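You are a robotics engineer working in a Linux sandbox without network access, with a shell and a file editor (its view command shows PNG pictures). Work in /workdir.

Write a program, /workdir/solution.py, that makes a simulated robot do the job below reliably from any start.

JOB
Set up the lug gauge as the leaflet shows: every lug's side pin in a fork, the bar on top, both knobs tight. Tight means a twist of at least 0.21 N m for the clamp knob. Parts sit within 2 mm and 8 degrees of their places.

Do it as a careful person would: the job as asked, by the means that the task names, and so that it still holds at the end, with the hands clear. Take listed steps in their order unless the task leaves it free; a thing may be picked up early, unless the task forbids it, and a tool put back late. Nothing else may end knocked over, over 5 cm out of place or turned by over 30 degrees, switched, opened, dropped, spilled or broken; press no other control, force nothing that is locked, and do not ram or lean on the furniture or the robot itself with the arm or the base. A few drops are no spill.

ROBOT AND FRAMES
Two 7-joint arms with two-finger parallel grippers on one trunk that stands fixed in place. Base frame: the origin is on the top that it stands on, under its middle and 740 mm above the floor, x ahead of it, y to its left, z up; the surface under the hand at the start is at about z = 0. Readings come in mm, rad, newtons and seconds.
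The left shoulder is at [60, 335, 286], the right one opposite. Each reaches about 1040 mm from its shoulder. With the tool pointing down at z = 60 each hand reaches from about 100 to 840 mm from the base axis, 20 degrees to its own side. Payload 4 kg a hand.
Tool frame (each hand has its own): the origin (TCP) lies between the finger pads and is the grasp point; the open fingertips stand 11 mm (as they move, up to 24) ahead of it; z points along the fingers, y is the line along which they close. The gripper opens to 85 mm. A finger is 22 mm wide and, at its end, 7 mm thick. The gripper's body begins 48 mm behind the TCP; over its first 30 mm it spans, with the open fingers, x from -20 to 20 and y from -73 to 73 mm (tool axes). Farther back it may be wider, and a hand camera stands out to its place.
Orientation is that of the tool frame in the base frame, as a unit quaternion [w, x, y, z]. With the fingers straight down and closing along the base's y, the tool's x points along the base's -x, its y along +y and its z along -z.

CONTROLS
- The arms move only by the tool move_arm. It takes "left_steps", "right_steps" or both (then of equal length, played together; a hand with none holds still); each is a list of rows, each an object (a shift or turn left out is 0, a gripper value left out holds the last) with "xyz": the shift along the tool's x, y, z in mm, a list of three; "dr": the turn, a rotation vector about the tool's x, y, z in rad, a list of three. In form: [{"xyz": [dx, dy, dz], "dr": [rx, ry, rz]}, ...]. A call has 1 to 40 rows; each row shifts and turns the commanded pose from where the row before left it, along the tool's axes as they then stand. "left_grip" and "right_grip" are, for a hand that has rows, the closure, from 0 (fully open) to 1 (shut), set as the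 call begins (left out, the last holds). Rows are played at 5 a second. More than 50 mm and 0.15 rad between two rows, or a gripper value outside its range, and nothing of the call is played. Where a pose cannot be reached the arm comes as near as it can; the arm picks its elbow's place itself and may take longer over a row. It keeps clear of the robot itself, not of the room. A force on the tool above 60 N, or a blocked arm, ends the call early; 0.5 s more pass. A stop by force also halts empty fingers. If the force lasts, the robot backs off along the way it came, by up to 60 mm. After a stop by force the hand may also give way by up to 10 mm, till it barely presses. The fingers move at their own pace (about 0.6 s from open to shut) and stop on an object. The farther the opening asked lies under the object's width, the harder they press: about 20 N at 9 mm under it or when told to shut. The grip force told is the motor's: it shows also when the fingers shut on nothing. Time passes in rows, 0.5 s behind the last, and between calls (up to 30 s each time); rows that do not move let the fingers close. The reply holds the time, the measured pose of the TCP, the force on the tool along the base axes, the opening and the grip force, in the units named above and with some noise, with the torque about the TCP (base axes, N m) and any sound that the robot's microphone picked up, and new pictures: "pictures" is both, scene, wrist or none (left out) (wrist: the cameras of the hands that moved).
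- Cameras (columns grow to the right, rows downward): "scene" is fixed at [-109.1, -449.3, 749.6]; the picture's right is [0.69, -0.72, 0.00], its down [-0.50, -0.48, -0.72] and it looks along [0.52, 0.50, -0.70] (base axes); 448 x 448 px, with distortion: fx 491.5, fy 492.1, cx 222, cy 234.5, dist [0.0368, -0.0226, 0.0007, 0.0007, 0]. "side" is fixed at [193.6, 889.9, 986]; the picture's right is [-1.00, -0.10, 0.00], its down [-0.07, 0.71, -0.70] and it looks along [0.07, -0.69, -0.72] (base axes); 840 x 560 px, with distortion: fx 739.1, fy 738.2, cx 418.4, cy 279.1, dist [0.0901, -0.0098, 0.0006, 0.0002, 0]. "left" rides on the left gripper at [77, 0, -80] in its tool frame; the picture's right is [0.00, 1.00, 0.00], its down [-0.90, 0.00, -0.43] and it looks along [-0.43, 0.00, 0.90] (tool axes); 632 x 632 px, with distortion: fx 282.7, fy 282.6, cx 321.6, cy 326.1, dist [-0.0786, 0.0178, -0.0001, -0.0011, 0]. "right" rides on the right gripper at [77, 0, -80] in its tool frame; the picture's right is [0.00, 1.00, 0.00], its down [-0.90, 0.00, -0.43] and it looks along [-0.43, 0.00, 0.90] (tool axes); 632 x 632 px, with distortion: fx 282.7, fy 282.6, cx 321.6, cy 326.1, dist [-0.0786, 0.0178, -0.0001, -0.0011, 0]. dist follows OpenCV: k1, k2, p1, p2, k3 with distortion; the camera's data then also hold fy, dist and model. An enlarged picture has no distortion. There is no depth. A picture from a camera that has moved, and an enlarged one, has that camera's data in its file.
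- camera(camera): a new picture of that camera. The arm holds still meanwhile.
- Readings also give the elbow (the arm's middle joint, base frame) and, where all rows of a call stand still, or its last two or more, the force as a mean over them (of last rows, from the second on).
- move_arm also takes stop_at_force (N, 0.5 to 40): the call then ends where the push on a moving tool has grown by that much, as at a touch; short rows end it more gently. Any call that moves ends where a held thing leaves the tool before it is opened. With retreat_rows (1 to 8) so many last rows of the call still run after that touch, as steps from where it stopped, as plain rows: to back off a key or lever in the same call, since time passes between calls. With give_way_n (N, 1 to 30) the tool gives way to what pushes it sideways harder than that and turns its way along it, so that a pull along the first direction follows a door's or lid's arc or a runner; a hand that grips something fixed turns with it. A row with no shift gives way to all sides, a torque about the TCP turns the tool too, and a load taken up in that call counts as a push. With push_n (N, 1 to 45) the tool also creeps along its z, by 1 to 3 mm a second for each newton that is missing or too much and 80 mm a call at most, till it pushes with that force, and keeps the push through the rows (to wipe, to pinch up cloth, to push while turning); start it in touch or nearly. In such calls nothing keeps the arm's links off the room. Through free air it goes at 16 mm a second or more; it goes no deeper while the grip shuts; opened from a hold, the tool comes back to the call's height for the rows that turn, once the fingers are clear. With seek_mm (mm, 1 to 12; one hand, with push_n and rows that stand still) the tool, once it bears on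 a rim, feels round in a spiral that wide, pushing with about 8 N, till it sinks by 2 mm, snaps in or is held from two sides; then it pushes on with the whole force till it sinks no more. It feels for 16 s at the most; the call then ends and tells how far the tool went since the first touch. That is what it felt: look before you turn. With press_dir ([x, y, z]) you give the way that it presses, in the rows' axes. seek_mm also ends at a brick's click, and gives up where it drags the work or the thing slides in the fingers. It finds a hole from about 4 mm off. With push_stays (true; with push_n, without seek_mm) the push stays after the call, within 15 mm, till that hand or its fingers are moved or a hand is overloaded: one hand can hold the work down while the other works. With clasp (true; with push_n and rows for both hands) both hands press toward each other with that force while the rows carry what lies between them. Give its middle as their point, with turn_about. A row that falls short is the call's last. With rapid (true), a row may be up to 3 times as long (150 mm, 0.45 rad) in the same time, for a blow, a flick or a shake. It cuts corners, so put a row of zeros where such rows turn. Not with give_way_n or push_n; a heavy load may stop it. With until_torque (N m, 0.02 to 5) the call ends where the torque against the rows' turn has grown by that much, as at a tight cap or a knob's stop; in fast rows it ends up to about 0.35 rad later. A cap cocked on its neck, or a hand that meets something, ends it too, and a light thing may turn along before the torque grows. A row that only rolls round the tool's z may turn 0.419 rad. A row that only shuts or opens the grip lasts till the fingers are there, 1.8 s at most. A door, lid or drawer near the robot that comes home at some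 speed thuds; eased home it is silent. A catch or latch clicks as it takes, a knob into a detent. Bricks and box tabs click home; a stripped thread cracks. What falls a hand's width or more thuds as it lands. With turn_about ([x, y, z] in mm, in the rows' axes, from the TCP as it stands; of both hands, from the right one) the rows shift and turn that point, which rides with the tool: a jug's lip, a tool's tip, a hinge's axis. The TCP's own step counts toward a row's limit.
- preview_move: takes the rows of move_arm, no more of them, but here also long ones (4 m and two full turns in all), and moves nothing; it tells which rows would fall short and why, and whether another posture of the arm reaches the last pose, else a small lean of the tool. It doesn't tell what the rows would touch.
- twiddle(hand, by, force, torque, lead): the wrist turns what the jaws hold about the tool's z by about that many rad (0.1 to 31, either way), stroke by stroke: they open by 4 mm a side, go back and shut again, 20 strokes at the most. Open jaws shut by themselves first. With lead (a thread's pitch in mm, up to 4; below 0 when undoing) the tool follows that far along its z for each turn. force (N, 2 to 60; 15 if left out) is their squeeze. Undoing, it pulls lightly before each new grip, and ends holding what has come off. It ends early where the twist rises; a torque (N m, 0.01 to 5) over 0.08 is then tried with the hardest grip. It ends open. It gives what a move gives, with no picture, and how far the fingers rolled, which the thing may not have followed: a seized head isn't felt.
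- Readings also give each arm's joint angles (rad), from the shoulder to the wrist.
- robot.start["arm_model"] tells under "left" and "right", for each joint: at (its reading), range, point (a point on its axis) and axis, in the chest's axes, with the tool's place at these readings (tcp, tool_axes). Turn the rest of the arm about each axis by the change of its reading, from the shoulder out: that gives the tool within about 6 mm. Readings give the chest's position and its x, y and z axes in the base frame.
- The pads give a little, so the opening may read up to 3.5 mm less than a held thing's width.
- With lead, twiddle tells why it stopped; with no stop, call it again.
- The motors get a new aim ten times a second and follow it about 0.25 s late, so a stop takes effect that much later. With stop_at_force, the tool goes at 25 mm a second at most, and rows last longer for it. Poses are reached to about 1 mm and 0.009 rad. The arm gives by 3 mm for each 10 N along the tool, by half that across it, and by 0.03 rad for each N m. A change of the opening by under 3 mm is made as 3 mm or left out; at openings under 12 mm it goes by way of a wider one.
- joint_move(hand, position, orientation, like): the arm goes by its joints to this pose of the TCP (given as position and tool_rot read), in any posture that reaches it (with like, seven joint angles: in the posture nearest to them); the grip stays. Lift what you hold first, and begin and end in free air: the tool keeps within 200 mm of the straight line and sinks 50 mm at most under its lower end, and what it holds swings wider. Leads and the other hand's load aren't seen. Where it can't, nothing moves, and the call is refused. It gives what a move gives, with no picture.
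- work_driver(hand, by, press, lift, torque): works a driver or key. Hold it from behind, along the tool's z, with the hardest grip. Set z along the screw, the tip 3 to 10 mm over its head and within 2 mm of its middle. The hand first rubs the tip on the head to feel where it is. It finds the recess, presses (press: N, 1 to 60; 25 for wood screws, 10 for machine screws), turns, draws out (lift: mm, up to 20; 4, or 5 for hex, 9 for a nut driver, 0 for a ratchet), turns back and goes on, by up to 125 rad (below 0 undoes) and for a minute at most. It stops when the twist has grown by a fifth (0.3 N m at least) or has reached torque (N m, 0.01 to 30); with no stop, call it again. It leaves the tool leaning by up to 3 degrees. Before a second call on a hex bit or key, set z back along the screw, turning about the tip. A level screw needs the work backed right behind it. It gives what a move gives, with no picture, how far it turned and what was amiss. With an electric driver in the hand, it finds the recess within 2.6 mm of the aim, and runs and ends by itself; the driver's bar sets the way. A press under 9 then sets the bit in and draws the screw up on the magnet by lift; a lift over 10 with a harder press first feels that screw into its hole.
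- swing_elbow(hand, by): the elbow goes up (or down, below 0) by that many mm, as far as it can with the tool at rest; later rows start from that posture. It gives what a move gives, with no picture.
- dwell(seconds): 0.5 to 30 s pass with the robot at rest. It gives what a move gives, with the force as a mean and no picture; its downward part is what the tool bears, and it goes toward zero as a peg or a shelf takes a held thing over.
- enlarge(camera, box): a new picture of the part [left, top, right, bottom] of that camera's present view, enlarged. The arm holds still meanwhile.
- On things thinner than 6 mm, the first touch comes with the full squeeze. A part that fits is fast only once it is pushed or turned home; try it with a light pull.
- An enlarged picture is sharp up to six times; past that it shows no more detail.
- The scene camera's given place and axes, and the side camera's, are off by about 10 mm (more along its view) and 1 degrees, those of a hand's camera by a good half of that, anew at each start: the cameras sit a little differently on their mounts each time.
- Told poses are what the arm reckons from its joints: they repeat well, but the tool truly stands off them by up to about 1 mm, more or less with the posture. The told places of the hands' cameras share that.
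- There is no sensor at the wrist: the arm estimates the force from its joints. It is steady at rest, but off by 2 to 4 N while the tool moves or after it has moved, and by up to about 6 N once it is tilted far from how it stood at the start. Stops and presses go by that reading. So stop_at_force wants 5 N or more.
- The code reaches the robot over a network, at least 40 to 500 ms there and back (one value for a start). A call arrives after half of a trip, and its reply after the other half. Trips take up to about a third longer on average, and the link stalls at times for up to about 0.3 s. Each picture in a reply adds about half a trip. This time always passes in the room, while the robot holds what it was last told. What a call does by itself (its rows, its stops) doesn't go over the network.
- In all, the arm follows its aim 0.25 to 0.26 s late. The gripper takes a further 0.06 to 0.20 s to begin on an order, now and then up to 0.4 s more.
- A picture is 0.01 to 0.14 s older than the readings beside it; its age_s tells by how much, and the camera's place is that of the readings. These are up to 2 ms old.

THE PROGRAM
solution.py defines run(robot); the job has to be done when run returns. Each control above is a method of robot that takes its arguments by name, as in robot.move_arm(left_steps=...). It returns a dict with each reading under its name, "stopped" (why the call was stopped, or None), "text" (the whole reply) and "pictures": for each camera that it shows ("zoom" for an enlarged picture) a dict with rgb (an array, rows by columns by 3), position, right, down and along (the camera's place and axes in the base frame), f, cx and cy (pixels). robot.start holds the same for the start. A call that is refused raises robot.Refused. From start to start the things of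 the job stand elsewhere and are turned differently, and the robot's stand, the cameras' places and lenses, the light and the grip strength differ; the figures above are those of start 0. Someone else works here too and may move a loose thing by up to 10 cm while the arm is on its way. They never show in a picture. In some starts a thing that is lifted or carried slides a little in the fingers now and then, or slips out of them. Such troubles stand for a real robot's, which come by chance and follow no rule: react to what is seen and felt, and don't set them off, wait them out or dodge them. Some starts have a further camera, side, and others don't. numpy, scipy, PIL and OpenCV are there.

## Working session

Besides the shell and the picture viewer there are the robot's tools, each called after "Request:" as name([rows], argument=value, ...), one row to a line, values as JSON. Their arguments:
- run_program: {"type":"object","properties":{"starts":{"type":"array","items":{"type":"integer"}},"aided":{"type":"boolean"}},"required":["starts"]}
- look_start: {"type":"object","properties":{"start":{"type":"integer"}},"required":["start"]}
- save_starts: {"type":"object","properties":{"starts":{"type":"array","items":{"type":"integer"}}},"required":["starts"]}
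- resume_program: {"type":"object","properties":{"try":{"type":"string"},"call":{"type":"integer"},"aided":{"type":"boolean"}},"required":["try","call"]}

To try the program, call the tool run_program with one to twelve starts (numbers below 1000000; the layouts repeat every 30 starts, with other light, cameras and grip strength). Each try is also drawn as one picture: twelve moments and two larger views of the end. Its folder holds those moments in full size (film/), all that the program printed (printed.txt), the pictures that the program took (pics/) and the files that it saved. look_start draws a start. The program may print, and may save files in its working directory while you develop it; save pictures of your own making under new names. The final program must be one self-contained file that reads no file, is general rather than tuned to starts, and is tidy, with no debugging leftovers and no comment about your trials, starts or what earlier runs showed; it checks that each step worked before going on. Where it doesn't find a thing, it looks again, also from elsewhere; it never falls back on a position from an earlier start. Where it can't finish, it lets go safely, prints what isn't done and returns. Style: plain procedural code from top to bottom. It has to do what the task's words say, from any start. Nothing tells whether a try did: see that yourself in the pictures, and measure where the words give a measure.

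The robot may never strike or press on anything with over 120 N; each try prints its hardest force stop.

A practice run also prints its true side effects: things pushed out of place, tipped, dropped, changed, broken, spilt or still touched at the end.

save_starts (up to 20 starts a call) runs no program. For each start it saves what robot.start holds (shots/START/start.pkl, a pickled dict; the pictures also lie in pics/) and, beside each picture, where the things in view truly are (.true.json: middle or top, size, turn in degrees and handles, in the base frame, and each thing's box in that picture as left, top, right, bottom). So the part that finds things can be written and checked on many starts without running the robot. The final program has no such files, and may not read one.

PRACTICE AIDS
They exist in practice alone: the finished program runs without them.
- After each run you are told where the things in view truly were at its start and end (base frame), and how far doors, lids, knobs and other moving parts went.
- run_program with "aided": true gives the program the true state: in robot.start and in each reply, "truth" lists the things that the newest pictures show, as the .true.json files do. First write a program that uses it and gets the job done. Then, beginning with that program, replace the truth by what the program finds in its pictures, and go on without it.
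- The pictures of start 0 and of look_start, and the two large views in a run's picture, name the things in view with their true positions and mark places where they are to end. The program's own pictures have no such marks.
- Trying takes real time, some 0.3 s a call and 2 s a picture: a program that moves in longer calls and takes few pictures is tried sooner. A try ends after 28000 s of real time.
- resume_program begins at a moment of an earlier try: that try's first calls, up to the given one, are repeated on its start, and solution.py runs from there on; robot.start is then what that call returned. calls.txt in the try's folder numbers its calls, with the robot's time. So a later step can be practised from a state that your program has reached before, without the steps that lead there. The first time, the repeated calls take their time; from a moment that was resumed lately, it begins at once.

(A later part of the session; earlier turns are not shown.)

View /workdir/m1.jpg

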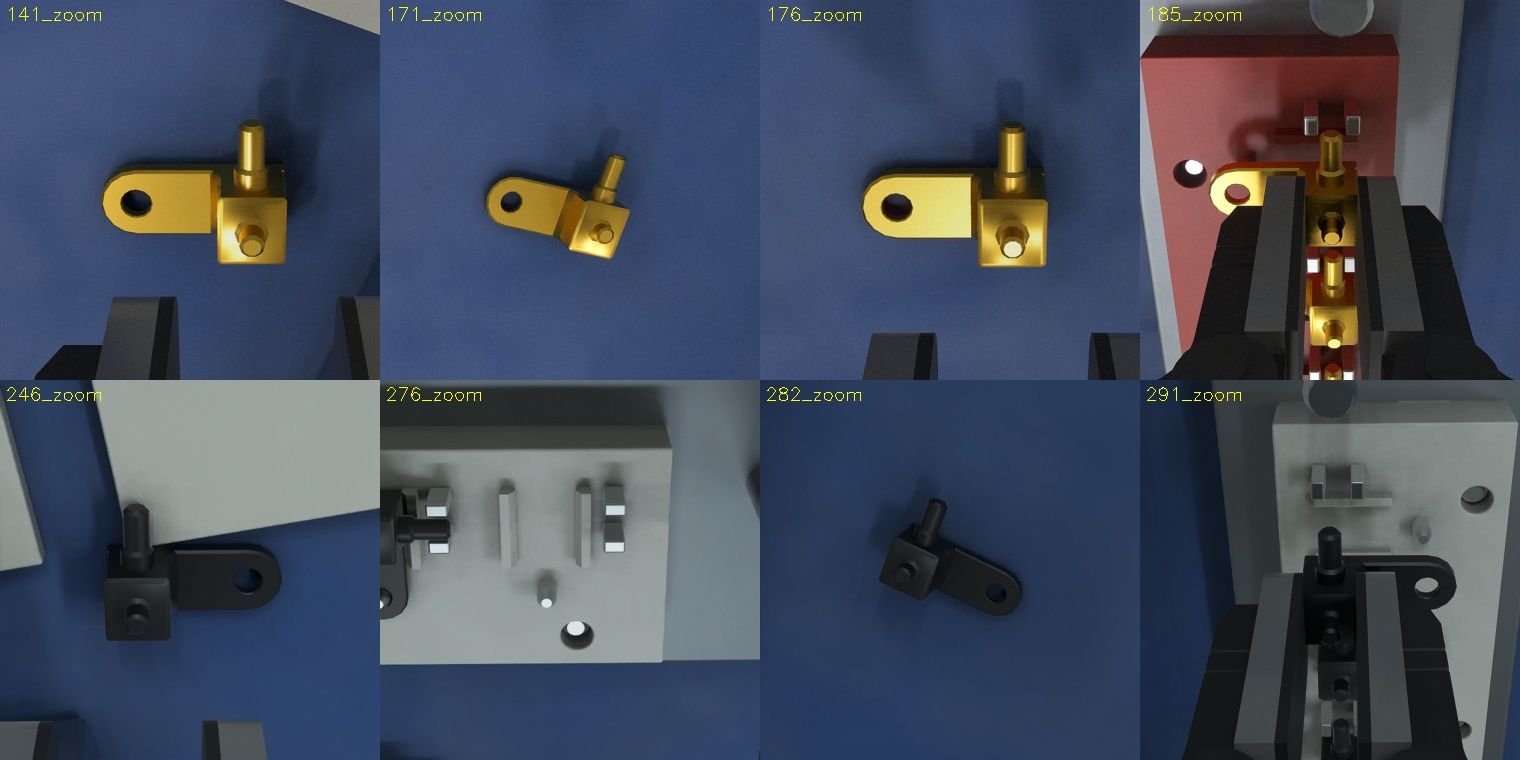

